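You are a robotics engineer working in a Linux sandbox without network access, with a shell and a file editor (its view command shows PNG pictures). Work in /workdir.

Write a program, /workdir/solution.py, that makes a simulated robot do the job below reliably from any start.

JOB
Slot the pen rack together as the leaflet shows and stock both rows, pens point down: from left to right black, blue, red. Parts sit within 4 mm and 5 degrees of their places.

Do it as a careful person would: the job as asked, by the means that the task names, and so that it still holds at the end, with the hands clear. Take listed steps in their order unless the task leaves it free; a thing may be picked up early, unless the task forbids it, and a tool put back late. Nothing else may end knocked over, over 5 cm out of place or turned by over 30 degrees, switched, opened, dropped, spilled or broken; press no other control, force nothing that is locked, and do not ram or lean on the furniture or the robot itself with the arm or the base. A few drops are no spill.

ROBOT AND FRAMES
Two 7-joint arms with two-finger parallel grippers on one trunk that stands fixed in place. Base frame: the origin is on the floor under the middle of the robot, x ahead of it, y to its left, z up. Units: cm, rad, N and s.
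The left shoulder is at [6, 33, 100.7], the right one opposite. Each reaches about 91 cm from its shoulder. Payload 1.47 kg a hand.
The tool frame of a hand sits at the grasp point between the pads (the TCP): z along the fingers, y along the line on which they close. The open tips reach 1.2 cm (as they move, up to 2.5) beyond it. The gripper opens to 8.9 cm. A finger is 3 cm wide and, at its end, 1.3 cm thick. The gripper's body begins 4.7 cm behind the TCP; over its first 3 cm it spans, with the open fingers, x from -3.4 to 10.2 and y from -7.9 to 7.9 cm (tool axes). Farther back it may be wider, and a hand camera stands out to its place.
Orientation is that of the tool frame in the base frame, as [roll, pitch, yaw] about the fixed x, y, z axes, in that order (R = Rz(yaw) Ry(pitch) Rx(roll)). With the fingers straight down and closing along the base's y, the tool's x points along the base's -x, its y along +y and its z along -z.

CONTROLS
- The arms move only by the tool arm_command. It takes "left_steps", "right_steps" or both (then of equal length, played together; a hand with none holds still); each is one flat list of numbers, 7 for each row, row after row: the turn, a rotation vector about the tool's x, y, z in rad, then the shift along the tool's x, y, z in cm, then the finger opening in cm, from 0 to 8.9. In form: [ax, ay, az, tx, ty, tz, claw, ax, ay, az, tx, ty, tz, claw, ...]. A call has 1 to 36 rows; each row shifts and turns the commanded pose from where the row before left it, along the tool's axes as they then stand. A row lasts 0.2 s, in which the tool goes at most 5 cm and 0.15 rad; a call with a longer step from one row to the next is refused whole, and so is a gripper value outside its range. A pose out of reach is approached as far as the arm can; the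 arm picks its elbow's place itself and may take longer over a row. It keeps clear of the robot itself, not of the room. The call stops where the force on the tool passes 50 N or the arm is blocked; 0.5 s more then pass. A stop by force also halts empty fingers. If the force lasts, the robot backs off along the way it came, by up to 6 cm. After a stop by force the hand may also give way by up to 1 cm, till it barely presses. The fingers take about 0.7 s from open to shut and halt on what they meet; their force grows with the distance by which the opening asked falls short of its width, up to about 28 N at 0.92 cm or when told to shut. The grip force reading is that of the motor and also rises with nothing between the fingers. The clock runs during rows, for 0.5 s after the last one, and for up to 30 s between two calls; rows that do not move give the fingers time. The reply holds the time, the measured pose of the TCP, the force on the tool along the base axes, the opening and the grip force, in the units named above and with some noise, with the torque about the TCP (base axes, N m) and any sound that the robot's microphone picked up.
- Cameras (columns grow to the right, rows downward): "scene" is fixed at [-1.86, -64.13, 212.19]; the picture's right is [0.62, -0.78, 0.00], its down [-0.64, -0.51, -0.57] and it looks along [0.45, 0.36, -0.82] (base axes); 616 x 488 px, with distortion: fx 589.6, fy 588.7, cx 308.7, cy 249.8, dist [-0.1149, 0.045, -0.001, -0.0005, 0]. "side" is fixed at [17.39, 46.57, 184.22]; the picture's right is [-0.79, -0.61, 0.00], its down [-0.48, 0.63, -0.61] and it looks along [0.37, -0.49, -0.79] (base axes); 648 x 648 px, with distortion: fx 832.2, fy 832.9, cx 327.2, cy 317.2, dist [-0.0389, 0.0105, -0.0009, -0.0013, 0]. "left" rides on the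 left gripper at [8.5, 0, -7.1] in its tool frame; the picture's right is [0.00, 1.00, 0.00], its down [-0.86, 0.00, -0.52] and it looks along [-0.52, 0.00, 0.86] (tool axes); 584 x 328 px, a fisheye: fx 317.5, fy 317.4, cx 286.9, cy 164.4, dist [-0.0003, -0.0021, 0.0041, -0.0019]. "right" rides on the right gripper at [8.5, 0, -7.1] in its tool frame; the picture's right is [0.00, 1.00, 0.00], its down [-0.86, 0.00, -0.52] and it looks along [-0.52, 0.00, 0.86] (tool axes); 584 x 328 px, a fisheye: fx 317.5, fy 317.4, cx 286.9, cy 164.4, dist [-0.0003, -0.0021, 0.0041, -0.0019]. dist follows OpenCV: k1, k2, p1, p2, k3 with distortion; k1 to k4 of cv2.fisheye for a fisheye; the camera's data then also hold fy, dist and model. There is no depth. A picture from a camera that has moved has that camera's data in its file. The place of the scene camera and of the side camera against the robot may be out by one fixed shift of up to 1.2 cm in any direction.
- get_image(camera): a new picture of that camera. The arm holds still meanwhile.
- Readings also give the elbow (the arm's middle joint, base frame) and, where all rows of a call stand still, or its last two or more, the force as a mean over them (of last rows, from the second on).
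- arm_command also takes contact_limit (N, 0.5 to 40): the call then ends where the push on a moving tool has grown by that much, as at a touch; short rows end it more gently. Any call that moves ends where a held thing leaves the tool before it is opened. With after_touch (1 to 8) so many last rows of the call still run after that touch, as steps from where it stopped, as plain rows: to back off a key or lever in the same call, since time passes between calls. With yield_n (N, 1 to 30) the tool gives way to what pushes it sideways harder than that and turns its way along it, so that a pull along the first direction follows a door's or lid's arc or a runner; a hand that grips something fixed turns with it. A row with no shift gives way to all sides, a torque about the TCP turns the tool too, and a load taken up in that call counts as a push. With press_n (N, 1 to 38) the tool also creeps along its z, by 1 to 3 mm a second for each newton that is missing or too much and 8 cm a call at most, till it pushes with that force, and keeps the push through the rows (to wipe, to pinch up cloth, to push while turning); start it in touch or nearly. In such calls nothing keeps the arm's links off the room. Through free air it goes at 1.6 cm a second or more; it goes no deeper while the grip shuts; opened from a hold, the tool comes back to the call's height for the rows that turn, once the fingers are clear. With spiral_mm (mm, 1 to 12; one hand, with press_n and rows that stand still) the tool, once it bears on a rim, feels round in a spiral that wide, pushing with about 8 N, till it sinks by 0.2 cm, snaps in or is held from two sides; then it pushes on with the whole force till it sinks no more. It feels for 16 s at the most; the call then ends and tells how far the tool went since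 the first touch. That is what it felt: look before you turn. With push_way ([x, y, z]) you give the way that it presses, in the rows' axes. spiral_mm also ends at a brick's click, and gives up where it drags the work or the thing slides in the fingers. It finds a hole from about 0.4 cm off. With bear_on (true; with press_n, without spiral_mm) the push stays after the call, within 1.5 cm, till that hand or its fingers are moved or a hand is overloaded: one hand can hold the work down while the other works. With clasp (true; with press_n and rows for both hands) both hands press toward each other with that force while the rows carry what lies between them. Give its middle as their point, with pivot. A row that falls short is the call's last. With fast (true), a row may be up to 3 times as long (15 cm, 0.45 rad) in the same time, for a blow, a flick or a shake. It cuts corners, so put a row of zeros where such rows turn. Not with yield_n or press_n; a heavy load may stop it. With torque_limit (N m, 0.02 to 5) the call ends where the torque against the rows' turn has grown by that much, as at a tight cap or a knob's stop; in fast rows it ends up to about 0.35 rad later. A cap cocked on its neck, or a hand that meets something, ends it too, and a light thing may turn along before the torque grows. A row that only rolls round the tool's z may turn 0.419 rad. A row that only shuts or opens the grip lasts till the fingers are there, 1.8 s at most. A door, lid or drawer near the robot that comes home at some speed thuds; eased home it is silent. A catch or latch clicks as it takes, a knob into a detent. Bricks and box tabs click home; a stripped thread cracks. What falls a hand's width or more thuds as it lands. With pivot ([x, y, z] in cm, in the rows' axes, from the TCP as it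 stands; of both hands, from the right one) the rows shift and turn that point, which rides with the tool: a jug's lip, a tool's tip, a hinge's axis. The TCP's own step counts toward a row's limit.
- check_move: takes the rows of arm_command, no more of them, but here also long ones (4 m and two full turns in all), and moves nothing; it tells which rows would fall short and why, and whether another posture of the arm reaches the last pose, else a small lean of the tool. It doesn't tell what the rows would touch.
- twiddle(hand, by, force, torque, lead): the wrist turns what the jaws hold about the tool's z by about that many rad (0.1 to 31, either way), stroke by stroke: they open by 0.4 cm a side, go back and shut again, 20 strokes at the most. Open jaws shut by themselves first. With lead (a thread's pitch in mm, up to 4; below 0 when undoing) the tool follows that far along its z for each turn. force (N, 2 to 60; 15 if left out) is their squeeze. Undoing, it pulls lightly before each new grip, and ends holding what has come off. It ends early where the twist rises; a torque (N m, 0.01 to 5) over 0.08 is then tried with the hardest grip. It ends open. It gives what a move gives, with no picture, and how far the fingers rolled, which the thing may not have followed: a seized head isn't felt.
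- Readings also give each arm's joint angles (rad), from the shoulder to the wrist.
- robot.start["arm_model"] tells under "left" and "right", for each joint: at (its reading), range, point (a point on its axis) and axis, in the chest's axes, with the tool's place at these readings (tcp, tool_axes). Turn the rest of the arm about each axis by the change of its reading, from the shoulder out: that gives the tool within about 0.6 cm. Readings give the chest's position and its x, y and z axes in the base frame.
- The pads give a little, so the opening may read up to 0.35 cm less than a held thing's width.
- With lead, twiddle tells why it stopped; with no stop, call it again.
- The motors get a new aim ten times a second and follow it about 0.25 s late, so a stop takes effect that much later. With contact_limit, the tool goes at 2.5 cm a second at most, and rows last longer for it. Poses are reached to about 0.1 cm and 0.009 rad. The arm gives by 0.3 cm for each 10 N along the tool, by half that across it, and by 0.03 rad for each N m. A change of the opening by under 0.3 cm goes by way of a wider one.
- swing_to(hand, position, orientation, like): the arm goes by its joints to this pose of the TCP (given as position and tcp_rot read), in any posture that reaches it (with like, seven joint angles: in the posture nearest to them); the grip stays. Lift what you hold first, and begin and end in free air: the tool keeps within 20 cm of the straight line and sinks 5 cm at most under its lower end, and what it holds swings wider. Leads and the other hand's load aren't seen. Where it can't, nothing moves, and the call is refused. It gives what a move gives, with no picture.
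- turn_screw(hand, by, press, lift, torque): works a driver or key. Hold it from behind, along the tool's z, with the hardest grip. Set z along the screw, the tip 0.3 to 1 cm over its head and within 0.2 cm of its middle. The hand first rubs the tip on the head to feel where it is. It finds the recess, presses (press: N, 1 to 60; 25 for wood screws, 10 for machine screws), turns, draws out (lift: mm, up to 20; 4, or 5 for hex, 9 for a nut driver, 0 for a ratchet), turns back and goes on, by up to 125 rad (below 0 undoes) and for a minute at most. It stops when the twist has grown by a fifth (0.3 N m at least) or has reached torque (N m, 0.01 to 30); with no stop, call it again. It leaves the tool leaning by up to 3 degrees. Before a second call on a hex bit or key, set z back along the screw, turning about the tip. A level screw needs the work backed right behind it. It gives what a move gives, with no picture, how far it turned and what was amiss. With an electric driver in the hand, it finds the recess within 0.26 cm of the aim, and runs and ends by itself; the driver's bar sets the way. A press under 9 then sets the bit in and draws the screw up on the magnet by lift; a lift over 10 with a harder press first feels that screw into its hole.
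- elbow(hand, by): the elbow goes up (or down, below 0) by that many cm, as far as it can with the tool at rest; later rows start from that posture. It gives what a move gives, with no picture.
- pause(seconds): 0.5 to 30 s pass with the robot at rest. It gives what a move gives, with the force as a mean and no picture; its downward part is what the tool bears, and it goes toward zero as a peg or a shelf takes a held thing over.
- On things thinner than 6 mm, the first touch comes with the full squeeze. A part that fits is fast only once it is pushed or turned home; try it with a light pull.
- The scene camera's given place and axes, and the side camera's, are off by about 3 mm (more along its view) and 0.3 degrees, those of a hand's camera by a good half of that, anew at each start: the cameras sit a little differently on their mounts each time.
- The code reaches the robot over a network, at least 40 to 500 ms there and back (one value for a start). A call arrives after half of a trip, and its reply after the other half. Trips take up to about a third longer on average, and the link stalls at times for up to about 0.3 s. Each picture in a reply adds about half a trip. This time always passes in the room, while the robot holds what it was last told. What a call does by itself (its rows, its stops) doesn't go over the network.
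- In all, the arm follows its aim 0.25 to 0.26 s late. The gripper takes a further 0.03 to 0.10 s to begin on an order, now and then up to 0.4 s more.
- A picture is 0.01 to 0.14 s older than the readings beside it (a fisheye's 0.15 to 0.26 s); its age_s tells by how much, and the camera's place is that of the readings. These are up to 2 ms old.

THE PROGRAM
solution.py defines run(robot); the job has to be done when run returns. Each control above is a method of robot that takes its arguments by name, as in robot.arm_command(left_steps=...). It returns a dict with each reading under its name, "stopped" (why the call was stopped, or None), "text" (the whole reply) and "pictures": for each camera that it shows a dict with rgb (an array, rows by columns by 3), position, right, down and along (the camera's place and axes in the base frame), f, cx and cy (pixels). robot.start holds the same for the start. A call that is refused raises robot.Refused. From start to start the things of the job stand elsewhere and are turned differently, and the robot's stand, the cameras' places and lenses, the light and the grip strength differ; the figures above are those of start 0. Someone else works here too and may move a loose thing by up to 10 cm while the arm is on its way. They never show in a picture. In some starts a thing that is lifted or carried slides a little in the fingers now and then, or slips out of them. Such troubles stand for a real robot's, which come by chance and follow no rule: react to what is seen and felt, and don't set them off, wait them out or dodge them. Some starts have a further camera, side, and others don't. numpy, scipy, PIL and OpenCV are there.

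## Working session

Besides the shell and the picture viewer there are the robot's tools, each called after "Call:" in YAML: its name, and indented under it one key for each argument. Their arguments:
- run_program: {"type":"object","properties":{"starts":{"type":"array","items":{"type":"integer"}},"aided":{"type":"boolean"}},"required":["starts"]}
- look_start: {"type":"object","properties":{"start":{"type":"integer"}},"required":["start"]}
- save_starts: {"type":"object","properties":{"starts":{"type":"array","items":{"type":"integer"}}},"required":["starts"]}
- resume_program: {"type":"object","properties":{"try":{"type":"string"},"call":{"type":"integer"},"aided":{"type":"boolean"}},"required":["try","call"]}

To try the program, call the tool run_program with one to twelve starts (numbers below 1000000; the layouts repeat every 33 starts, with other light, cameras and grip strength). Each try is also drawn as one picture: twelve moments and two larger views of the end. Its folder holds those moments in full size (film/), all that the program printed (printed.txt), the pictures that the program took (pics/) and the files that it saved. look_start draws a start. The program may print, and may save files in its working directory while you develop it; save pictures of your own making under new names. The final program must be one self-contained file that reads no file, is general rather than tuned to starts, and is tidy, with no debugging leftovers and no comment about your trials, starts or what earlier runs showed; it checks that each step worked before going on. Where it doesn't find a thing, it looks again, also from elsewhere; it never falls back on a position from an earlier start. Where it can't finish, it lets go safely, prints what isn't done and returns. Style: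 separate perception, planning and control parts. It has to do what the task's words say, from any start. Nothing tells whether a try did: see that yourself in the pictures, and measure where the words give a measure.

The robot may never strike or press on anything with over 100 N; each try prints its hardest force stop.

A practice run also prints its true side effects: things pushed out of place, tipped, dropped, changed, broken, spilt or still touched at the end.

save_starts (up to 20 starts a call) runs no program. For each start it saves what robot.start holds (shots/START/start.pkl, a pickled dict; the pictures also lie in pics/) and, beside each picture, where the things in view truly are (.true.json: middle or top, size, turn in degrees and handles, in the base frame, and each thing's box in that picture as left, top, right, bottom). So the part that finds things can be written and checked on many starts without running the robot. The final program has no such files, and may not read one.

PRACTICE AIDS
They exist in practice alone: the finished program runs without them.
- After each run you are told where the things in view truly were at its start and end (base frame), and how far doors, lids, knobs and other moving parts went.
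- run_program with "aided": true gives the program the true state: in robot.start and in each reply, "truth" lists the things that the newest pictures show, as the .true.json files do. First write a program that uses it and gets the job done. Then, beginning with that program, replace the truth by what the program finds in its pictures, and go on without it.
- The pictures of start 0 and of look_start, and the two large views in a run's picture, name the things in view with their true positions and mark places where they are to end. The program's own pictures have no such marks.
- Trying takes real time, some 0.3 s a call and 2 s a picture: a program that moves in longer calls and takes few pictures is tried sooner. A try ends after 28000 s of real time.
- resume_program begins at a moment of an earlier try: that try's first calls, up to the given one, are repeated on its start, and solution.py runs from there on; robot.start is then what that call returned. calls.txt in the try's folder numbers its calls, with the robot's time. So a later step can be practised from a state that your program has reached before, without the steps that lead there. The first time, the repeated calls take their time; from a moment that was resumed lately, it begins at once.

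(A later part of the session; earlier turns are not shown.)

```bash
cd /workdir; cat src/00_head.py src/20_shapes.py
```

```text
"""Assemble the slot-together pen rack and stock it with pens.

Lengths are in cm, forces in N and angles in degrees unless a name says otherwise.
Poses are 4 x 4 matrices in the robot's base frame.
"""

import contextlib
import functools
import itertools
import math

import cv2
import numpy as np
from scipy.ndimage import distance_transform_edt, gaussian_filter, maximum_filter
from scipy.sparse.csgraph import dijkstra
from scipy.spatial.transform import Rotation


class Trouble(Exception):
    """A step did not work; the message says what was seen or felt."""


class Blocked(Trouble):
    """An arm has no way to where it should go; nothing has moved."""


# ======================================================================
# The things: their shapes, and where they belong in the rack
# ======================================================================

class Shape:
    """A rigid thing in its own axes: boxes that fill it and samples along its edges.

    Each sample has the direction of its edge, the normals of the broad and of the narrow face
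    that meet there, and the way across the narrow face to the edge on its other side.
    """

    def __init__(self, colour, *spans, spacing=0.45):
        self.colour, self.boxes, self.spacing = colour, Boxes.spanning(*spans), spacing
        self.middle = self.boxes.middle if spans else np.zeros(3)
        self.points, self.along, self.broad, self.narrow, self.across = (np.zeros((0, 3)) for _ in range(5))

    def add_edge(self, a, b, broad, narrow, depth):
        a, b = np.array(a, float), np.array(b, float)
        length = np.linalg.norm(b - a)
        if length < 0.3:
            return
        end = min(0.25, length / 2)
        count = int((length - 2 * end) / self.spacing) + 1
        spots = np.linspace(end, length - end, count) if count > 1 else np.array([length / 2])
        direction = (b - a) / length
        self.points = np.vstack([self.points, a + spots[:, None] * direction])
        for name, value in (("along", direction), ("broad", broad), ("narrow", narrow),
                            ("across", -depth * np.asarray(broad))):
            setattr(self, name, np.vstack([getattr(self, name), np.tile(value, (count, 1))]))

    def add_rim(self, corners, normal, depth, hole=False):
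        """A closed outline on a broad face; its walls reach depth behind that face."""
        corners = np.array(corners, float)
        following = np.roll(corners, -1, 0)
        sense = np.sign(np.cross(corners, following).sum(0) @ normal) * (-1 if hole else 1)
        for a, b in zip(corners, following):
            self.add_edge(a, b, normal, sense * np.cross(unit(b - a), normal), depth)

    def add_block(self, x0, x1, y0, y1, z0, z1):
        """Top rim and upright edges of a block."""
        corners = [(x0, y0, z1), (x1, y0, z1), (x1, y1, z1), (x0, y1, z1)]
        self.add_rim(corners, Z, z1 - z0)
        for x, y, _ in corners:
            self.add_edge((x, y, z0), (x, y, z1), X * np.sign(2 * x - x0 - x1), Y * np.sign(2 * y - y0 - y1), x1 - x0)

    def add_sheet(self, corners, normal, holes=()):
        """Both rims of a flat part and of its holes, and its sharp corners; these are given in its middle plane."""
        corners = np.array(corners, float)
        for side in (normal, -normal):
            self.add_rim(corners + side * SHEET / 2, side, SHEET)
            for hole in holes:
                self.add_rim(np.array(hole) + side * SHEET / 2, side, SHEET, hole=True)
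        legs = np.roll(corners, -1, 0) - corners
        axis = normal * np.sign(np.cross(corners, legs).sum(0) @ normal)
        for corner, before, after in zip(corners, np.roll(legs, 1, 0), legs):
            if np.cross(unit(before), unit(after)) @ axis > 0.9:
                self.add_edge(corner - normal * SHEET / 2, corner + normal * SHEET / 2, np.cross(unit(before), axis),
                              np.cross(unit(after), axis), np.linalg.norm(after))

    def edges(self, eye):
        """Edge samples turned to the eye: points, directions, ways inward, whether they are contours,
        and the way across the narrow face where that face shows."""
        ray = eye - self.points
        broad, narrow = dot(self.broad, ray)[:, 0] > 0, dot(self.narrow, ray)[:, 0] > 0
        shown = broad | narrow
        return [values[shown] for values in (self.points, self.along, -self.broad - self.narrow, broad != narrow,
                                             self.across * narrow[:, None])]


class RoundShape:
    """A turned thing along its z axis, given as (height, radius) pairs, with heights where its colour changes."""

    colour = "any"

    def __init__(self, profile, bands, *spans):
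        heights, radii = np.array(profile, float).T
        self.boxes = Boxes.spanning(*spans)
        self.middle = self.boxes.middle
        self.heights = np.arange(heights[0] + 0.3, heights[-1] - 0.2, 0.3)
        self.radii = np.interp(self.heights, heights, radii)
        self.arcs = np.array([(*band, angle) for band in bands for angle in (-0.35, 0, 0.35)]
                             + [(*profile[-1], angle) for angle in np.linspace(1.7, 2 * math.pi - 1.7, 7)])

    def edges(self, eye):
        near = unit([eye[0], eye[1], 0])
        side = np.cross(Z, near)
        flanks = [self.heights[:, None] * Z + sign * self.radii[:, None] * side for sign in (1, -1)]
        height, radius, angle = self.arcs.T[..., None]
        points = np.vstack(flanks + [height * Z + radius * (np.cos(angle) * near + np.sin(angle) * side)])
        along = np.vstack([np.tile(Z, (2 * len(self.heights), 1)), np.cos(angle) * side - np.sin(angle) * near])
        return points, along, points * [-1, -1, 0], np.ones(len(points), bool), np.zeros_like(points)


def centred(x, y, length, width, z):
    return [(x + sx * length / 2, y + sy * width / 2, z) for sx, sy in ((-1, -1), (1, -1), (1, 1), (-1, 1))]


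SHEET = 0.5                                  # thickness of all flat parts
SLAB_TOP, STEP_TOP, GROOVE_FLOOR = 2.0, 5.4, 0.6
GROOVE_Y, GROOVE_LENGTH = 6.61, 13.02
SIDE_LENGTH, SIDE_HEIGHT = 12.9, 12.4
ROW_X = (-3.95, 1.65)                        # front row, back row
SHOULDER_Z = (5.38, 8.8)                     # where the plates rest on a side panel
TAB_LENGTH, TAB_HEIGHT = 1.6, 1.0
COLUMN_Y = (3.6, 0.0, -3.6)                  # left to right, seen from the front
HOLE, POCKET_DEPTH = 1.46, 1.0
RISER_X, FORK_X, FORK_FLOOR, NOTCH_DEPTH = 3.93, 5.04, 10.24, 2.0
PLATE_WIDTH, PLATE_LENGTH = 3.8, 16.6
HEADER_LENGTH, HEADER_HEIGHT = 17.6, 12.5
PEN_LENGTH, PEN_POINT = 14.2, 1.55
COLOURS = ("black", "blue", "red")


def base_shape():
    slab, step = (-7.55, 7.55, -8.5, 8.5, 0, SLAB_TOP), (-0.54, 3.83, -5.8, 5.8, SLAB_TOP, STEP_TOP)
    shape = Shape("white", slab, step)
    shape.add_block(*slab)
    shape.add_block(*step)
    for y in (GROOVE_Y, -GROOVE_Y):
        shape.add_rim(centred(0, y, GROOVE_LENGTH, 0.62, SLAB_TOP), Z, SLAB_TOP - GROOVE_FLOOR, hole=True)
    for (x, z), y in itertools.product(zip(ROW_X, (SLAB_TOP, STEP_TOP)), COLUMN_Y):
        shape.add_rim(centred(x, y, HOLE, HOLE, z), Z, POCKET_DEPTH, hole=True)
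    return shape


def side_shape():
    """Origin in the middle of the bottom edge, x toward the fork."""
    end, half, (low, high), top = SIDE_LENGTH / 2, SHEET / 2, SHOULDER_Z, SIDE_HEIGHT
    riser, near, far = RISER_X, FORK_X - 0.3, FORK_X + 0.3
    tabs = [(x - TAB_LENGTH / 2, x + TAB_LENGTH / 2, z, z + TAB_HEIGHT) for x, z in zip(ROW_X, SHOULDER_Z)]
    pieces = [(-end, end, 0, low), (-0.85, end, low, high), (riser, end, high, FORK_FLOOR),
              (riser, near, FORK_FLOOR, top), (far, end, FORK_FLOOR, top)] + tabs
    shape = Shape("white", *[(x0, x1, -half, half, z0, z1) for x0, x1, z0, z1 in pieces], spacing=0.35)

    def over(x0, x1, z0, z1):
        return [(x0, z0), (x0, z1 - 0.2), (x0 + 0.2, z1), (x1 - 0.2, z1), (x1, z1 - 0.2), (x1, z0)]

    fork = [(near - 0.13, top), (near, top - 0.13), (near, FORK_FLOOR), (far, FORK_FLOOR), (far, top - 0.13), (far + 0.13, top)]
    outline = ([(-end, 0), (-end, low)] + over(*tabs[0]) + [(-1.66, low), (-0.83, high)] + over(*tabs[1])
               + [(riser, high), (riser, top)] + fork + [(end, top), (end, 0)])
    shape.add_sheet([(x, 0, z) for x, z in outline], Y)
    return shape


def plate_shape():
    """Origin in the very middle, y along its length."""
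    x, y, z = PLATE_WIDTH / 2, PLATE_LENGTH / 2, SHEET / 2
    shape = Shape("white", (-x, x, -y, y, -z, z), spacing=0.35)
    holes = [centred(0, at, HOLE, HOLE, 0) for at in COLUMN_Y] + [centred(0, at, 1.72, 0.62, 0) for at in (GROOVE_Y, -GROOVE_Y)]
    shape.add_sheet(centred(0, 0, PLATE_WIDTH, PLATE_LENGTH, 0), Z, holes)
    return shape


def header_shape():
    """Origin in the middle of the bottom edge, x toward its back."""
    end, top, half = HEADER_LENGTH / 2, HEADER_HEIGHT, SHEET / 2
    shape = Shape("white", (-half, half, -end, end, 0, top))
    inner, outer = GROOVE_Y - 0.32, GROOVE_Y + 0.32
    left = [(inner, 0), (inner, NOTCH_DEPTH), (outer, NOTCH_DEPTH), (outer, 0), (end, 0),
            (end, top - 0.7), (end - 0.25, top - 0.25), (end - 0.7, top)]
    shape.add_sheet([(0, y, z) for y, z in left + [(-y, z) for y, z in reversed(left)]], X)
    return shape


def block_shape(depth, width, height):
    span = (-depth / 2, depth / 2, -width / 2, width / 2, 0, height)
    shape = Shape("wood", span)
    shape.add_block(*span)
    return shape


BASE, SIDE, PLATE, HEADER = base_shape(), side_shape(), plate_shape(), header_shape()
HOLDER, PEN_BLOCK = block_shape(12.5, 20.0, 2.0), block_shape(9.0, 12.5, 5.0)
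PEN = RoundShape([(0, 0.1), (PEN_POINT, 0.45), (2.0, 0.5), (12.9, 0.51), (13.05, 0.3), (PEN_LENGTH, 0.3)],
                 [(PEN_POINT, 0.45), (5.05, 0.5), (7.82, 0.5), (13.05, 0.3)],
                 (-0.55, 0.55, -0.55, 0.55, 0, 13.05), (-0.3, 0.3, -0.3, 0.3, 13.05, PEN_LENGTH))
LEAFLET = Shape("white")                     # origin in the middle of its front foot, x toward its back
LEAFLET.boxes = Boxes([spin(Y, 25) @ shift(1, 0, 15)], [(1.5, 21.5, 15.5)])
SPINS = {SIDE: [0], HEADER: [0], PLATE: [0, 180], PEN: range(0, 360, 15)}      # turns about z that leave a part the same


def aligned(shape, frame, target):
    """Of the poses that leave a part as it is, the one nearest to the target."""
    return min((frame @ spin(Z, angle) for angle in SPINS[shape]), key=lambda option: gap_between(option, target)[1])


def misfit(shape, frame, target):
    """A part's pose in the axes of the target, as a shift in cm and a turn in degrees."""
    error = as_twist(inverse(target) @ aligned(shape, frame, target))
    return error[:3], np.degrees(error[3:]) * [1, 1, shape is not PEN]


def sits(shape, frame, target, lean=6):
    """Whether a part is all the way down at a place in a stand; the rack may lean, and a pen has play in its hole."""
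    offset, angles = misfit(shape, frame, target)
    return (abs(offset) < ((0.9, 0.9, 0.6) if shape is PEN else (0.4, 0.8, 0.35))).all() and max(abs(angles)) < (18 if shape is PEN else lean)


ASIDE, TIP = np.eye(6)[1], -np.eye(6)[3]      # small motions to the left: a shift, and a turn about the foot


class Seat:
    """A part's place in the axes of the base, whose x runs from its front to its back.

    Ends are the points of the part that must find their openings, and guides the seats of the parts that have
    these openings (None for the base). Over its place, the part reaches them at the height entry,
    and is clear of the rack at the height clear. The sway is how the part moves as the side panels lean to the left.
    """

    def __init__(self, name, shape, frame, sway, ends, guides, entry, clear=None, colour=None):
        self.name, self.shape, self.frame, self.sway, self.ends = name, shape, frame, sway, np.array(ends, float)
        self.guides, self.entry, self.clear, self.colour = guides, entry, clear or entry, colour
        self.hover, self.kind = self.clear + 1.2, (shape, colour)


def rack_steps():
    """The seats, step by step as in the leaflet."""
    corners, slots = np.outer((1, -1), SIDE_LENGTH / 2 * X), np.outer((1, -1), GROOVE_Y * Y)
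    sides = [Seat(f"{name} side panel", SIDE, shift(0, y, GROOVE_FLOOR), TIP, corners, [None, None], SLAB_TOP - GROOVE_FLOOR)
             for name, y in (("left", GROOVE_Y), ("right", -GROOVE_Y))]
    plates = [Seat(f"{name} hole plate", PLATE, shift(x, 0, GROOVE_FLOOR + z + SHEET / 2), (z + SHEET / 2) * ASIDE,
                   slots - SHEET / 2 * Z, sides, TAB_HEIGHT) for name, x, z in zip(("front", "back"), ROW_X, SHOULDER_Z)]
    header = Seat("header", HEADER, shift(FORK_X, 0, GROOVE_FLOOR + FORK_FLOOR - NOTCH_DEPTH), FORK_FLOOR * ASIDE, slots, sides,
                  NOTCH_DEPTH, NOTCH_DEPTH + SIDE_HEIGHT - FORK_FLOOR)
    pens = []
    for name, x, top, plate in (("back", ROW_X[1], STEP_TOP, plates[1]), ("front", ROW_X[0], SLAB_TOP, plates[0])):
        depth = plate.frame[2, 3] + SHEET / 2 - top + POCKET_DEPTH
        pens += [Seat(f"{colour} pen of the {name} row", PEN, shift(x, y, top - POCKET_DEPTH), plate.sway[1] / depth * TIP,
                      [PEN_POINT * Z], [plate], depth - PEN_POINT, depth, colour) for colour, y in zip(COLOURS, COLUMN_Y)]
    return [sides, plates, [header], pens[:3], pens[3:]]


STEPS = rack_steps()
SEATS = [seat for step in STEPS for seat in step]
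SIDE_SEATS, PLATE_SEATS, (HEADER_SEAT,) = STEPS[:3]

# Places in the axes of the panel holder and of the pen block.
HOLDER_SLOTS = [shift(x, 0, 0.6) for x in (-4.5, 0.0, 4.5)]
SLOT_TURNS = {SIDE: (90, -90), HEADER: (0, 180)}
BLOCK_HOLES = [shift(x, y, 0.6) for x in (-2.4, 2.4) for y in (4.2, 0.0, -4.2)]
HOLDER_ROOM = Boxes.spanning(*[(x - 0.4, x + 0.4 + lean, -end, end, 2, 13)
                               for x, end, lean in ((-4.5, 6.6, 0), (0, 6.6, 0), (4.5, 8.9, 0.7))])
BLOCK_ROOM = Boxes.joined(PEN.boxes.placed(hole) for hole in BLOCK_HOLES)
REST_HEIGHT = 1.2
```

```bash
cd /workdir; cat src/38_scene.py
```

```text
# ======================================================================
# Perception: what stands where
# ======================================================================

NAMES = {BASE: "base", HOLDER: "panel holder", PEN_BLOCK: "pen block", LEAFLET: "leaflet",
         SIDE: "side panel", PLATE: "hole plate", HEADER: "header", PEN: "pen"}


def furniture(x=64.0, y=-6.0):
    """The table under a work place, and the room to either side in front of it, where shop furniture may stand."""
    return Boxes.spanning((x - 20, x + 70, y - 90, y + 110, TABLE_Z - 10, TABLE_Z - 0.5),
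                          (-10, x - 13, y + 52, y + 120, 0, 101), (-10, x - 20, y - 120, y - 75, 0, 101))


class Thing:
    """A part or a stand: its pose, the stand that carries it and its place there, its seat, and the grasp that holds it.

    A part that is astray may lie or lean in any attitude.
    """

    def __init__(self, shape, frame, carrier=None, place=None, colour=None, astray=False):
        self.shape, self.frame, self.carrier, self.place, self.colour, self.astray = shape, frame, carrier, place, colour, astray
        self.name, self.seat, self.grasp = NAMES[shape], None, None

    @property
    def kind(self):
        return self.shape, self.colour

    @property
    def boxes(self):
        return self.shape.boxes.placed(self.frame)

    @property
    def middle(self):
        return apply(self.frame, self.shape.middle)

    @property
    def on_table(self):
        """Whether the thing stands or lies level by itself."""
        return self.carrier is None and self.grasp is None and not self.astray

    @property
    def expected(self):
        """The pose that the thing should have by what holds it."""
        if self.on_table:
            return upright(self.frame, self.frame[2, 3] if self.shape is PLATE else TABLE_Z)
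        return self.frame if self.carrier is None else self.carrier.frame @ self.place

    @property
    def doubt(self):
        """How far the thing may be from where it is expected, and in which axes."""
        if self.grasp is not None:
            return IN_HAND[self.shape] if self.grasp.regular else LOOSELY_HELD, self.frame @ self.grasp.tool @ self.grasp.pinch
        if self.astray:
            return ASTRAY, self.frame @ shift(*self.shape.middle)
        if self.seat is not None and self.shape is PEN:      # it leans into a corner of its hole
            return SEATED[PEN], self.expected @ shift(0, 0, 3.0) @ spin(Z, 45)
        return UNMOVED if self.carrier is None else (STORED if self.seat is None else SEATED)[self.shape], self.expected

    def lodge(self, stand, place, seat=None):
        self.carrier, self.place, self.seat, self.astray = stand, place, seat, False
        self.frame = aligned(self.shape, self.frame, self.expected)

    def dislodge(self):
        self.carrier, self.place, self.seat, self.astray = None, None, None, True


class Scene:
    """Everything on the table as last seen, and the parts that have gone from where they were."""

    def __init__(self):
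        self.things, self.gone, self.stands, self.furniture = [], [], {}, furniture()
        self.views = []                      # the latest pictures of the whole work place
        self.inland = None                   # plan map of the distance from the table's edge

    @property
    def base(self):
        return self.stands[BASE]

    def add(self, *arguments):
        self.things.append(Thing(*arguments))
        return self.things[-1]

    def strike_off(self, parts):
        self.things, self.gone = [thing for thing in self.things if thing not in parts], self.gone + parts

    def boxes(self, *without):
        return Boxes.joined(thing.boxes for thing in self.things if thing not in without)

    def obstacles(self, *without):
        """What an arm must keep clear of. A pen that leans in the rack gives way as far as upright."""
        return Boxes.joined([self.furniture] + [thing.shape.boxes.placed(thing.expected if thing.seat and thing.shape is PEN else thing.frame)
                                                for thing in self.things if thing not in without])

    def leaning(self, *without):
        """The pens in the rack as they really lean."""
        return Boxes.joined(part.boxes for part in self.carried_by(self.base) if part.shape is PEN and part not in without)

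    def risk_at(self, points):
        """How bad it would be to drop a thing from these points."""
        return 4 + np.maximum(points[:, 2] - TABLE_Z, 0) + 2 * np.maximum(12 - look_up(self.inland, points), 0)

    def loose(self, shape=None, colour=None):
        """The parts of a kind, or of all kinds, that are not in the rack."""
        return [thing for thing in self.things if thing.seat is None and (thing.kind == (shape, colour) if shape else thing.shape in SPINS)]

    def missing(self, shape, colour=None):
        """How many parts of a kind are not accounted for."""
        return sum(seat.kind == (shape, colour) for seat in SEATS) - sum(thing.kind == (shape, colour) for thing in self.things)

    def carried_by(self, stand):
        return [thing for thing in self.things if thing.carrier is stand]

    def group(self, stand):
        """A stand with what it carries; pens in the rack have too much play to tell where that is."""
        back, things = inverse(stand.frame), [stand] + self.carried_by(stand)
        riders = [thing for thing in things if thing.seat and thing.shape is PEN]
        return Group([(thing.shape, back @ thing.frame) for thing in things if thing not in riders],
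                     Boxes.joined(rider.boxes for rider in riders).placed(back))

    def home(self, seat):
        return self.base.frame @ seat.frame

    def part_in(self, seat):
        return next((thing for thing in self.things if thing.seat is seat), None)

    def open_seats(self):
        """The empty seats of the first step that is not done."""
        empty = ([seat for seat in step if self.part_in(seat) is None] for step in STEPS)
        return next((seats for seats in empty if seats), [])

    def bears(self, part):
        """Whether another part in the rack rests on this one."""
        return any(part.seat in other.seat.guides for other in self.carried_by(self.base))

    @property
    def top_plate(self):
        return next(filter(None, map(self.part_in, reversed(PLATE_SEATS))), None)

    def shear_at(self, frame):
        """How far the side panels lean to the left, in rad, under the top plate at a pose."""
        return (inverse(self.base.frame) @ frame)[1, 3] / self.top_plate.seat.sway[1]

    @property
    def shear(self):
        return 0.0 if self.top_plate is None else self.shear_at(self.top_plate.frame)

    @property
    def crooked(self):
        """Whether the rack leans so far that its header is out of place."""
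        return self.part_in(HEADER_SEAT) is not None and abs(self.shear) * FORK_FLOOR > 0.33

    def swayed(self, part, shear):
        """The pose that a part should have in the rack as that leans."""
        return self.home(part.seat) @ as_frame(shear * part.seat.sway) @ inverse(part.seat.frame) @ part.place

    def mouths(self, seat):
        """Where the openings for a part's ends now are."""
        points = apply(moved(seat.frame, seat.entry * Z), seat.ends)
        return np.array([apply(self.part_in(guide).frame @ inverse(guide.frame) if guide else self.base.frame, point)
                         for guide, point in zip(seat.guides, points)])

    def vacancies(self, shape, colour):
        """Free places for a kind of part, each as a stand, the place in it, and the seat if it is one."""
        places = [(self.base, seat.frame, seat) for seat in SEATS if seat.kind == (shape, colour)]
        places += [(self.stands[PEN_BLOCK], hole, None) for hole in BLOCK_HOLES if shape is PEN]
        places += [(self.stands[HOLDER], slot @ spin(Z, yaw), None) for slot in HOLDER_SLOTS for yaw in SLOT_TURNS.get(shape, ())]
        return [(stand, place, seat) for stand, place, seat in places
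                if all(gap_between(place, part.place)[0] > 1.0 for part in self.carried_by(stand))]

    def bare_places(self):
        """Poses at which a plate could lie on the bare table."""
        bare, grid = plan_maps(self.views, "table", TABLE_Z, self.boxes())[1] > 0.3, plan_grid(TABLE_Z + SHEET / 2)
        points = np.array(list(itertools.product(np.arange(-4, 4.1, 1.0), np.arange(-11, 11.1, 1.0), [0])))
        places = np.array([shift(*at) @ spin(Z, yaw) for at in grid[::5, ::5].reshape(-1, 3) for yaw in range(-80, 81, 20)])
        cells = cells_of(points @ places[:, :3, :3].transpose(0, 2, 1) + places[:, None, :3, 3])[..., :2]
        inside = ((cells >= 0) & (cells < bare.shape)).all((1, 2))
        places = places[inside][bare[cells[inside, :, 0], cells[inside, :, 1]].all(1)]
        return places[self.boxes().gaps(places, PLATE.boxes.halves[0]) > 2.0]

    # -------------------------------------------------- finding things

    def survey(self, views):
        """Bring the stands up to date from pictures from above; if no part is held, strike off the loose ones that don't show."""
        held = any(thing.grasp for thing in self.things)
        self.strike_off([thing for thing in self.things if thing.astray and not held])
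        self.follow_shear(views)
        for shape, room in ((BASE, Boxes()), (HOLDER, HOLDER_ROOM), (PEN_BLOCK, BLOCK_ROOM)):
            if shape not in self.stands:
                self.find_stand(shape, room, views)
            elif self.measure(self.stands[shape], views) is False:
                self.follow_stand(self.stands[shape], views)
        if not held:
            self.strike_off([part for part in self.loose() if self.measure(part, views) is False])
            self.map_table(views)

    def find_stand(self, shape, room, views):
        fit = find_stand(shape, shape, room, views, self.boxes())
        if fit is not None and not self.stands:           # the first find also shows how the cameras sit
            fit = Fit(shape, *fit_mounts([shape], [fit.frame], views, STANDING, [Boxes()]), views, STANDING, reaches=(2,))
        note('stand', NAMES[shape], fit and (rpy(fit.frame), fit.hits, fit.count, round(fit.support, 2)))
        if fit is None or fit.support < SEEN:
            raise Trouble(f"the {NAMES[shape]} is not to be seen")
        if not self.stands:
            self.furniture = furniture(*fit.frame[:2, 3])
        self.stands[shape] = self.add(shape, fit.frame)

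    def follow_stand(self, stand, views):
        """Find a stand that seems to have been moved. It may only be covered, so it stays if it shows nowhere else."""
        fit = find_stand(stand.shape, self.group(stand), Boxes(), views, self.boxes(stand, *self.carried_by(stand)))
        note('follow', stand.name, fit and (rpy(fit.frame), fit.hits, fit.count, round(fit.support, 2)))
        if fit is not None and fit.support > SEEN:
            self.relocate(stand, fit.frame)

    def map_table(self, views):
        """Find the leaflet, and the table top in front of it."""
        leaflet = next((thing for thing in self.things if thing.shape is LEAFLET), None)
        frame = find_leaflet(views, self.boxes(leaflet))
        if frame is None and leaflet is None:
            raise Trouble("the leaflet is not to be seen")
        leaflet = leaflet or self.add(LEAFLET, frame)
        leaflet.frame = leaflet.frame if frame is None else frame
        covered = Boxes.spanning((-0.5, 60, -23, 23, -1, 1)).placed(leaflet.frame).holds(plan_grid(TABLE_Z).reshape(-1, 3))
        table = table_map(views, self.boxes())
        self.views, self.inland = views, CELL * distance_transform_edt(table) * ~covered.reshape(table.shape)

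    def find_plates(self, views):
        for fit in find_plates(views, self.boxes()) if self.missing(PLATE) else ():
            note('plate', rpy(fit.frame), fit.hits, fit.count, round(fit.support, 2))
            if fit.support > CLEARLY_SEEN and self.missing(PLATE):
                self.add(PLATE, fit.frame)

    def take_stock(self, stand, views):
        """Find anew what stands in the panel holder or in the pen block."""
        self.things = [thing for thing in self.things if thing.carrier is not stand]
        (self.find_panels if stand.shape is HOLDER else self.find_pens)(stand, views)

    def find_panels(self, holder, views):
        for shape, place, fit in sorted(find_panels(holder.frame, views, self.boxes()), key=lambda entry: -entry[2].evidence):
            note('slot', NAMES[shape], rpy(fit.frame), fit.hits, fit.count, round(fit.support, 2))
            if fit.support > SEEN and self.missing(shape):
                facing = spin(Z, 180 * (shape is HEADER and print_faces_front(fit.frame, views, self.boxes()) < 0))
                self.add(shape, fit.frame @ facing, holder, place @ facing)

    def find_pens(self, block, views):
        pens = [self.add(PEN, block.frame @ hole, block, hole) for hole in BLOCK_HOLES]
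        for pen in pens:
            fit = search_fit(PEN, pen.frame, views, STORED[PEN], self.boxes(pen), enough=0.5)
            pen.frame, pen.colour = fit.frame, pen_colour(fit.frame, views, self.boxes(pen))
            note('pen', pen.colour, rpy(fit.frame), fit.hits, fit.count, round(fit.support, 2))
            if pen.colour is None and fit.support < SEEN:
                self.things.remove(pen)

    def last_known(self, shape, colour):
        """Where a missing part was last known to be; one that has never been seen is taken to belong over the base."""
        return next((thing.frame for thing in reversed(self.gone) if thing.kind == (shape, colour)), moved(self.base.frame, 10 * Z))

    def seek(self, shape, colour, views, suspects):
        """The likeliest pose of a missing part, as a stray that is not entered yet, and its support."""
        hints = [stand.frame @ place for stand, place, _ in self.vacancies(shape, colour)] + [part.frame for part in suspects]
        fit = find_stray(shape, colour, views, self.things, self.inland > 0, self.last_known(shape, colour), hints)
        note('seek', NAMES[shape], colour, len(views), fit and (rpy(fit.frame), fit.hits, fit.count, round(fit.support, 2)))
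        return (None, 0.0) if fit is None else (Thing(shape, fit.frame, colour=colour, astray=True), fit.support)

    def enter(self, part, views):
        """Add a part that has been found; it is astray unless it sits in a stand or is a plate that lies level."""
        part.frame = facing_up(part, views, self.boxes())
        for stand, place, seat in self.vacancies(*part.kind):
            if sits(part.shape, part.frame, stand.frame @ place, 6 if seat else 10):
                part.lodge(stand, place, seat)
        for level in (upright(part.frame, TABLE_Z + height + SHEET / 2) for height in (0.0, REST_HEIGHT) if part.shape is PLATE):
            if (gap_between(part.frame, level) < (0.15, 1.2)).all():
                part.frame, part.astray = level, False
        self.things.append(part)
        note('FOUND', part.name, part.colour, rpy(part.frame), 'astray', part.astray, part.carrier and part.carrier.name, part.seat and part.seat.name)

    # -------------------------------------------------- measuring known things

    def relocate(self, thing, frame):
        """Give a thing a new pose; what it carries goes along."""
        change = frame @ inverse(thing.frame)
        for other in [thing] + self.carried_by(thing):
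            other.frame = squared(change @ other.frame)

    def measure(self, thing, views, slack=0.0):
        """Bring the pose of a thing up to date; returns whether it shows there, or None if the views cannot tell."""
        fit = self.fit_standing(thing, views) if thing.on_table else self.fit_part(thing, views, slack)
        note('measure', thing.name, rpy(fit.frame), 'd', tw(inverse(thing.frame) @ fit.frame), fit.hits, fit.count, round(fit.support, 2))
        if fit.support >= (CLEARLY_SEEN if thing.on_table and thing.shape is PLATE else SEEN):
            self.relocate(thing, fit.frame)
            return True
        telling = fit.count > (20 if thing.shape is PEN else 50) and (thing.seat is None or fit.support < HARDLY_SEEN)
        return False if telling else None

    def calibrate(self, views):
        """Find how the cameras sit on their mounts, from the white things on the table."""
        things, errors = [self.base] + self.loose(PLATE), {view.camera: view.camera.error for view in views}
        frames = fit_mounts([thing.shape for thing in things], [thing.expected for thing in things], views, STANDING,
                            [self.boxes(thing) for thing in things])
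        support = Fit(BASE, frames[0], views, UNMOVED, self.boxes(self.base), reaches=(2,)).support
        note('calib', rpy(frames[0]), round(support, 2), *[tw(camera.error) for camera in errors])
        if support < CLEARLY_SEEN:
            for camera, error in errors.items():
                camera.error = error
            raise Trouble("the base is not where it was")
        for thing, frame in zip(things, frames):
            self.relocate(thing, frame)

    def confirm(self, thing, views, needed=True):
        """Measure a thing; if it is not there, that is trouble."""
        if self.measure(thing, views) not in (True, needed or None):
            raise Trouble(f"the {thing.name} is not where it was")

    def confirm_loose(self, part, views):
        """Make sure of a part that is to be taken, and of the stand that it is in."""
        if part.carrier is not None:
            self.confirm(part.carrier, views, needed=False)
        self.confirm(part, views)
        colour = part.colour and pen_colour(part.frame, views, self.boxes(part))
        if colour not in (part.colour, None):
            part.colour = colour
            raise Trouble(f"the pen is {colour} after all")

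    def follow_shear(self, views):
        """If the top plate has jumped to one side, either the base has slid or the side panels have tipped with all that they carry."""
        if self.top_plate is None:
            return
        plate, base = self.top_plate, self.base
        fit = best_of(Fit(PLATE, plate.expected, views, SEATED[PLATE], self.boxes(plate), start=shear * plate.seat.sway)
                      for shear in (0.0, TIPPED, -TIPPED))
        shear, jump = self.shear_at(fit.frame), (inverse(base.frame) @ (fit.frame - plate.frame))[1, 3]
        if fit.support > SEEN and abs(jump) > 0.22:
            stayed, slid = (Fit(BASE, base.frame @ shift(0, far), views, UNMOVED / 2, self.boxes(base), reaches=(2,)) for far in (0, jump))
            note('JUMP', round(jump, 2), round(shear, 3), stayed.hits, stayed.count, slid.hits, slid.count)
            if slid.evidence > stayed.evidence:
                return self.relocate(base, slid.frame)
            for part in self.carried_by(base):
                part.frame = self.swayed(part, shear)

    def measure_rack(self, views):
        """The base, and then the parts in it whose lean may have changed; returns False if the base does not show."""
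        self.follow_shear(views)
        if self.measure(self.base, views) is False:
            return False
        for part in filter(None, map(self.part_in, PLATE_SEATS + SIDE_SEATS)):
            self.measure(part, views)
        return True

    def is_home(self, part, views):
        """Whether a part sits in its seat, for all that the views tell."""
        home = self.measure(part, views, UNSEATED) is not False and sits(part.shape, part.frame, self.home(part.seat))
        note('HOME', part.seat.name, home, *misfit(part.shape, part.frame, self.home(part.seat)))
        return home

    def fit_standing(self, thing, views):
        """A thing on the table is first sought together with what it carries."""
        group, others = self.group(thing), self.boxes(thing, *self.carried_by(thing))
        whole = Fit(group, thing.expected, views, UNMOVED, others)
        if whole.support < (0.8 if thing.shape is PLATE else 0.6):
            wider = search_fit(group, thing.expected, views, STANDING, others)
            whole = wider if wider.evidence > whole.evidence + 12 + 0.04 * whole.count else whole
        if len(group.members) > 1:
            carried = Boxes.joined(part.boxes for part in self.carried_by(thing)).placed(whole.frame @ inverse(thing.frame))
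            alone = Fit(thing.shape, upright(whole.frame), views, UNMOVED / 2, Boxes.joined([others, carried]), reaches=(3, 2))
            whole.frame = alone.frame if alone.support > 0.6 and alone.count > 60 else whole.frame
        return whole

    def fit_part(self, part, views, slack):
        """A part in a hand, in a stand or astray."""
        guess, (spread, axes) = part.expected, part.doubt
        if part.seat is not None and self.top_plate not in (None, part):
            guess, spread = self.swayed(part, self.shear), spread * (LINKED if part.shape is SIDE else 1)
        first = np.clip(as_twist(inverse(axes) @ part.frame @ inverse(guess) @ axes), -2 * spread, 2 * spread)
        others, enough = self.boxes(part), 0.55 if part.shape is PEN else 0.75
        views = [view for view in views if view.blind_to is not part]
        fit = search_fit(part.shape, guess, views, spread + slack, others, axes, enough, first)
        return fit if part.grasp is None or fit.support > enough else fit_slid(fit, part.shape, guess, views, spread, others, axes)
```

```bash
cd /workdir; cat src/30_vision.py; cat dev/penerr.py dev/pecks.py
```

```text
# ======================================================================
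# Perception: pictures and model fitting
# ======================================================================

LABELS = {"table": 0, "white": 1, "wood": 2}
PIXEL_NOISE = 0.5                            # of one edge sample, allowing for errors that neighbours share
FAINTEST = 6.0                               # the weakest change of colour across a pixel that counts as an edge
SHAPE_NOISE = 0.02                           # how far a real edge may lie from that of its shape
MOUNT_SPREAD = np.array([0.2, 0.2, 0.3, 0.003, 0.003, 0.003])


def camera_pose(picture):
    return squared(pose(np.column_stack([picture["right"], picture["down"], picture["along"]]), picture["position"]))


class Camera:
    """A lens, and how the camera has been found to sit against its given pose."""

    def __init__(self, picture):
        self.focal = np.array([picture["f"], picture.get("fy", picture["f"])])
        self.centre = np.array([picture["cx"], picture["cy"]])
        self.size = np.array(np.shape(picture["rgb"])[1::-1])
        self.fisheye = picture.get("model") == "fisheye"
        self.dist = np.concatenate([np.ravel(picture.get("dist", [])), np.zeros(5)])
        self.error, self.gains = np.eye(4), None

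    def develop(self, rgb):
        """A picture smoothed, and scaled so that the brightest things in the camera's first one are white."""
        image = cv2.GaussianBlur(np.asarray(rgb, np.float32), (0, 0), 0.6)
        if self.gains is None:
            darkest = image.min(2)
            self.gains = 200 / image[darkest >= np.percentile(darkest, 98)].mean(0)
        return image * self.gains

    def project(self, local):
        x, y, z, k = local[..., 0], local[..., 1], local[..., 2], self.dist
        if self.fisheye:
            radius = np.hypot(x, y) + 1e-12
            angle = np.minimum(np.arctan2(radius, z), 1.4)
            a2 = angle * angle
            scale = angle * (1 + a2 * (k[0] + a2 * (k[1] + a2 * (k[2] + a2 * k[3])))) / radius
            u, v = x * scale, y * scale
        else:
            x, y = x / np.maximum(z, 1e-3), y / np.maximum(z, 1e-3)
            r2 = np.minimum(x * x + y * y, 1.0)
            scale = 1 + r2 * (k[0] + r2 * (k[1] + r2 * k[4]))
            u = x * scale + 2 * k[2] * x * y + k[3] * (r2 + 2 * x * x)
            v = y * scale + k[2] * (r2 + 2 * y * y) + 2 * k[3] * x * y
        return np.stack([u, v], -1) * self.focal + self.centre

    def rays(self):
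        """The direction in which each pixel looks."""
        pixels = np.stack(np.meshgrid(*map(np.arange, self.size)), -1)
        spread = (pixels - self.centre) / self.focal
        for _ in range(3):
            angle = np.linalg.norm(spread, axis=2, keepdims=True)
            rays = np.dstack([spread * np.sinc(angle / math.pi), np.cos(angle)])
            spread += (pixels - self.project(rays)) / self.focal
        return rays


class View:
    """A camera at one place, the robot's parts that block its sight, the picture if one was taken, and a part that it cannot measure."""

    def __init__(self, camera, given, blocked, rgb=None, blind_to=None):
        self.camera, self.given, self.blocked, self.blind_to = camera, given, blocked, blind_to
        self.image = None if rgb is None else camera.develop(rgb)

    @property
    def pose(self):
        return self.given @ self.camera.error

    def project(self, points):
        frame = self.pose
        return self.camera.project((points - frame[:3, 3]) @ frame[:3, :3])

    def sees(self, points, others):
        """Which points lie in the picture with nothing before them."""
        pixels = self.project(points)
        result = ((pixels >= 4) & (pixels <= self.camera.size - 5)).all(-1)
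        result[result] = ~Boxes.joined([others, self.blocked]).hides(points[result], self.pose[:3, 3])
        return result

    def colours(self, pixels):
        """Colours at pixel positions given in an array of shape (n, m, 2)."""
        return cv2.remap(self.image, pixels.astype(np.float32), None, cv2.INTER_LINEAR, borderMode=cv2.BORDER_REPLICATE)


def label(colours):
    """How much each colour looks like the green table, a white part or wood, from 0 to 1."""
    red, green, blue = np.moveaxis(np.log(colours + 4), -1, 0)
    greenish = np.clip((green - (red + blue) / 2 - 0.05) / 0.08, 0, 1)
    warm, cold = np.clip((red - blue - 0.25) / 0.2, 0, 1), np.clip((blue - red - 0.3) / 0.2, 0, 1)
    bright = np.clip((colours[..., 1] - 45) / 30, 0, 1)
    brown = np.clip((red - green - 0.04) / 0.08, 0, 1) * (red - blue > 0.12)
    wood = np.maximum(warm, brown) * (red - green < 0.75) * np.clip((colours[..., 0] - 25) / 20, 0, 1)
    return np.stack([greenish * (1 - warm) * (1 - cold), (1 - greenish) * (1 - warm) * (1 - cold) * bright, wood], -1)


def tinted(colours, name):
    """Which colours pass for white or for one of the pens' colours."""
    if name == "white":
        return label(colours)[..., LABELS["white"]]
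    red, green, blue = np.moveaxis(colours + 8, -1, 0)
    reddish, bluish = red > 1.75 * green, blue > 1.3 * np.maximum(red, green)
    return {"red": reddish, "blue": bluish & ~reddish, "black": (colours.max(-1) < 57) & ~reddish & ~bluish}[name]


class Outline:
    """The edge samples of a thing that one view can measure, and where the picture really has them.

    Samples that only just peep out from behind something else are left out.
    """

    def __init__(self, view, shape, frame, others, stride=1):
        self.view, self.colour, others = view, shape.colour, others.grown(0.12)
        eye = apply(inverse(frame), view.pose[:3, 3])
        points, along, inward, contour, across = (values[::stride] for values in shape.edges(eye))
        hiding = Boxes.joined([others, shape.boxes.placed(frame)]) if isinstance(shape, Shape) else others
        seen = view.sees(apply(frame, points), hiding)
        points, along, inward, contour, across = (values[seen] for values in (points, along, inward, contour, across))
        pixels, ahead, within, beside = view.project(apply(frame, points + np.stack([0 * along, 0.1 * along, 0.1 * inward, across])))
        tangent = unit(ahead - pixels)
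        normal = tangent[:, ::-1] * [1, -1]
        normal *= np.where(dot(within - pixels, normal) > 0, -1, 1)      # out of the thing
        width = abs(dot(beside - pixels, normal))[:, 0]
        blurred = (width > 0.6) & (width < 4)           # two edges too close to tell apart
        keep = (contour | ~blurred) & (np.linalg.norm(ahead - pixels, axis=1) > 0.25)
        self.points, self.pixels, self.tangent, self.normal = points[keep], pixels[keep], tangent[keep], normal[keep]
        zoom = view.camera.focal[0] / np.linalg.norm(eye - points, axis=1)
        self.weight = (np.where(blurred, 0.15, np.where(contour, 1.0, 0.6)) / (PIXEL_NOISE ** 2 + (SHAPE_NOISE * zoom) ** 2))[keep]
        self.leeway = np.maximum(np.where(blurred, 1.6, 0.9), 2.5 * SHAPE_NOISE * zoom)[keep]
        self.contour, self.found = contour[keep], np.ones(len(self.points), bool)

    def plausible(self, profile):
        """Along each sample's line of colours: where an edge would have the thing on its inner side."""
        if self.colour == "wood":
            redness = np.log((profile[..., 0] + 4) / (profile[..., 1] + 4))
            inner, outer = redness[:, :-10], redness[:, 10:]
            return np.where(self.contour[:, None], (inner - outer > 0.08) & (inner > -0.08), np.minimum(inner, outer) > 0.05)
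        table, white, wood = np.moveaxis(label(profile), -1, 0)
        own, foreign = (white, table + wood + (profile.max(2) < 30)) if self.colour == "white" else (1 - table, 0 * table)
        return ((own[:, 10:] - own[:, :-10]) * self.contour[:, None] < 0.4) & (foreign[:, :-10] < 0.9)

    def search(self, reach):
        """Move each sample to the best edge of its direction within reach pixels."""
        if not len(self.points):
            return self
        steps = np.arange(-reach - 1.5, reach + 1.51, 0.25)
        line = self.pixels[:, None] + steps[:, None] * self.normal[:, None]
        before, middle, after = (self.view.colours(line + k * self.tangent[:, None]) for k in (-1, 0, 1))
        profile = (before + middle + after) / 3
        strength = np.linalg.norm(profile[:, 6:-2] - profile[:, 2:-6], axis=2)
        crosswise = np.linalg.norm(after - before, axis=2)[:, 5:-5] / 2
        inner, steps = strength[:, 1:-1], steps[4:-4]
        peak = (inner >= strength[:, 2:]) & (inner > strength[:, :-2]) & (inner > np.maximum(FAINTEST, 1.8 * crosswise))
        merit = np.where(peak & self.plausible(profile), np.sqrt(inner) * np.exp(-1.1 * (steps[1:-1] / reach) ** 2), 0)
        rough = steps[merit.argmax(1) + 1]
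        mass = np.exp(-0.5 * (steps - rough[:, None]) ** 2) * strength ** 2
        fine = (mass * steps).sum(1) / np.maximum(mass.sum(1), 1e-9)
        self.pixels = self.pixels + (rough + np.clip(1.5 * (fine - rough), -0.4, 0.4))[:, None] * self.normal
        self.found = merit.max(1) > 0
        return self

    def linearise(self, frame):
        """World points, their misses in pixels across the edge, and how these change as the points shift."""
        world = apply(frame, self.points)
        pixels = self.view.project(world + np.vstack([np.zeros(3), 0.01 * np.eye(3)])[:, None])
        return world, dot(pixels[0] - self.pixels, self.normal)[:, 0], dot(pixels[1:] - pixels[0], self.normal)[..., 0].T / 0.01


class Group:
    """Shapes that move as one, each with its pose in the axes of the group, and boxes that ride along and only hide them."""

    def __init__(self, members, riders):
        self.members, self.riders = members, riders


def outlines_of(view, shape, frame, others):
    """The outline of a shape, or the outlines of a group's members in the axes of the group."""
    if not isinstance(shape, Group):
        return [Outline(view, shape, frame, others)]
    filled, outlines = [member.boxes.placed(frame @ offset) for member, offset in shape.members] + [shape.riders.placed(frame)], []
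    for index, (member, offset) in enumerate(shape.members):
        outlines.append(Outline(view, member, frame @ offset, Boxes.joined([others] + filled[:index] + filled[index + 1:])))
        outlines[-1].points = apply(offset, outlines[-1].points)
    return outlines


def twist_slopes(world, slopes, axes):
    """Slopes against a small motion of the points in the given axes."""
    local = slopes @ axes[:3, :3]
    return np.hstack([local, np.cross(apply(inverse(axes), world), local)])


def add_misses(information, pull, outline, misses, rows, scale):
    """Add an outline to the normal equations; samples that miss by more than the scale count less."""
    weights = outline.weight * outline.found / (1 + (misses / scale) ** 2)
    return information + rows.T @ (rows * weights[:, None]), pull + rows.T @ (weights * misses)


class Fit:
    """The pose at which the edges of a shape, or of a group, best meet those in the pictures.

    The pose may leave the guess by about the spread: shifts in cm and turns in rad, in the given axes.
    """

    def __init__(self, shape, guess, views, spread, others=Boxes(), axes=None, reaches=(6, 3, 2), start=None):
        axes, state = guess if axes is None else axes, np.zeros(6) if start is None else start
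        self.frame = axes @ as_frame(state) @ inverse(axes) @ guess
        for reach in reaches:
            self.outlines = [outline.search(reach) for view in views for outline in outlines_of(view, shape, self.frame, others)]
            for scale in (reach / 2, reach / 4, max(0.4, reach / 6)):
                equations, self.misses = (np.diag(spread ** -2.0), state / spread ** 2), []
                for outline in self.outlines:
                    world, misses, slopes = outline.linearise(self.frame)
                    equations = add_misses(*equations, outline, misses, twist_slopes(world, slopes, axes @ as_frame(state)), scale)
                    self.misses.append(misses)
                state = state - np.linalg.solve(*equations)
                self.frame = squared(axes @ as_frame(state) @ inverse(axes) @ guess)
        met = [outline.found & (abs(misses) < outline.leeway) for outline, misses in zip(self.outlines, self.misses)]
        self.hits, self.count = sum(map(np.sum, met)), sum(map(len, met))
        self.support, self.evidence = self.hits / (self.count + 5.0), self.hits - 0.45 * self.count


def fit_mounts(shapes, guesses, views, spread, others):
    """Correct how the cameras sit on their mounts, along with the poses of some shapes that others may hide; returns these poses."""
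    cameras, frames = list({view.camera: 0 for view in views}), guesses
    prior = np.concatenate([spread] * len(shapes) + [MOUNT_SPREAD] * len(cameras)) ** -2.0
    state = np.array([np.zeros(6)] * len(shapes) + [as_twist(camera.error) for camera in cameras])
    for reach in (6, 3, 2):
        outlines = [[Outline(view, *entry).search(reach) for view in views] for entry in zip(shapes, frames, others)]
        for scale in (reach / 2, reach / 4, max(0.4, reach / 6)):
            equations = np.diag(prior), prior * state.ravel()
            for index, frame in enumerate(frames):
                for outline in outlines[index]:
                    world, misses, slopes = outline.linearise(frame)
                    rows = np.zeros((len(world), *state.shape))
                    rows[:, index] = twist_slopes(world, slopes, frame)
                    rows[:, len(shapes) + cameras.index(outline.view.camera)] = -twist_slopes(world, slopes, outline.view.pose)
                    equations = add_misses(*equations, outline, misses, rows.reshape(-1, state.size), scale)
            state = state - np.linalg.solve(*equations).reshape(state.shape)
            frames = [guess @ as_frame(twist) for guess, twist in zip(guesses, state)]
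            for camera, twist in zip(cameras, state[len(shapes):]):
                camera.error = as_frame(twist)
    return frames


def best_of(fits):
    return max(fits, key=lambda fit: fit.evidence, default=None)


def search_fit(shape, guess, views, spread, others, axes=None, enough=0.8, first=None):
    """A fit from the guess or from a first offset to it; where that is poor, the best of those from around the guess."""
    best = Fit(shape, guess, views, spread, others, axes, start=first)
    loose = spread * (spread > [0.22, 0.22, 0.22, 0.025, 0.025, 0.025])
    for start in (sign * step for step in np.diag(loose) if step.any() for sign in (1, -1)):
        if best.support < enough:
            best = best_of([best, Fit(shape, guess, views, spread, others, axes, reaches=(9, 5, 3, 2), start=start)])
    return best
"""errors of the held pen and its plate at the last look before the first peck"""
import sys,glob,re,pickle,numpy as np,gc
from scipy.spatial.transform import Rotation
np.set_printoptions(precision=2,suppress=True,linewidth=170)
def arr(l): return np.array(re.search(r'\] measure [a-z ]+\[([^\]]*)\]',l).group(1).split(),float)
for g in sys.argv[1:]:
  R=[]
  for d in sorted(glob.glob('/workdir/runs/'+g)):
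    try: N=open(d+'/notes.txt').read().split('\n'); L=pickle.load(open(d+'/log.pkl','rb'))
    except Exception: continue
    pen=None; plates=[]; on=False; first=True
    for l in N:
        if '] gripped' in l: gap=l.split()[3]; first=True; moves=[]
        if 'SEATED header' in l: on=True
        if 'measure pen [' in l: pen=arr(l); call=int(l[1:].split()[0])
        if 'measure hole plate' in l: plates=plates[-1:]+[arr(l)]
        if on and 'peck 0 0' in l and first:
            first=False
            T=L[call][2]['truth']; c=pen[:3]+Rotation.from_euler('xyz',pen[3:],degrees=True).apply([0,0,7.1])
            tp=min((t for t in T if t['name']=='click pen'),key=lambda t:np.linalg.norm(t['centre']-c)); p=min(plates,key=lambda p:abs(p[0]-c[0]))
            tq=min((t for t in T if t['name']=='hole plate'),key=lambda t:np.linalg.norm(t['centre']-p[:3]))
            y=np.radians(tp['yaw']); ax=tp['centre']-.1*np.array([np.cos(y),np.sin(y),0])
            pk=np.array(l.split('peck 0 0')[1].split(']')[0].strip(' [').split(),float)
            R.append([*(c-ax),*(p[:3]-tq['centre']),*pk,float(gap)])
    del L; gc.collect()
  R=np.array(R); rel=R[:,:2]-R[:,3:5]; off=R[:,6:8]-rel; ok=R[:,8]<-.2
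  print(g,len(R),'fail',(~ok).sum(),'pen',R[:,:3].mean(0),R[:,:3].std(0),'plate',R[:,3:6].mean(0),R[:,3:6].std(0),'rel',rel.mean(0),rel.std(0),'peck',R[:,6:8].mean(0),R[:,6:8].std(0))
  print(' fails',off[~ok].round(2).tolist()); print(' worst ok',off[ok][np.argsort(-np.linalg.norm(off[ok],axis=1))[:12]].round(2).tolist())
import sys,glob,re
for d in sorted(sum((glob.glob('/workdir/runs/'+g) for g in sys.argv[1:]),[])):
    try: L=open(d+'/notes.txt').read().split('\n')
    except: continue
    out=[]; n=0; g=''
    for l in L:
        if '] peck ' in l: n+=1
        if '] gripped ' in l: g=l.split()[3]
        if '] SEATED' in l: w=l.split('SEATED ')[1]; out.append(f"{n}{'c' if 'pen' in w and float(g)>1.15 else ''}"+(' |' if 'header' in w else '')); n=0
        if 'TROUBLE' in l: out.append(f'{n}T'); n=0
    print(d.split('/')[-1],' '.join(out))
```

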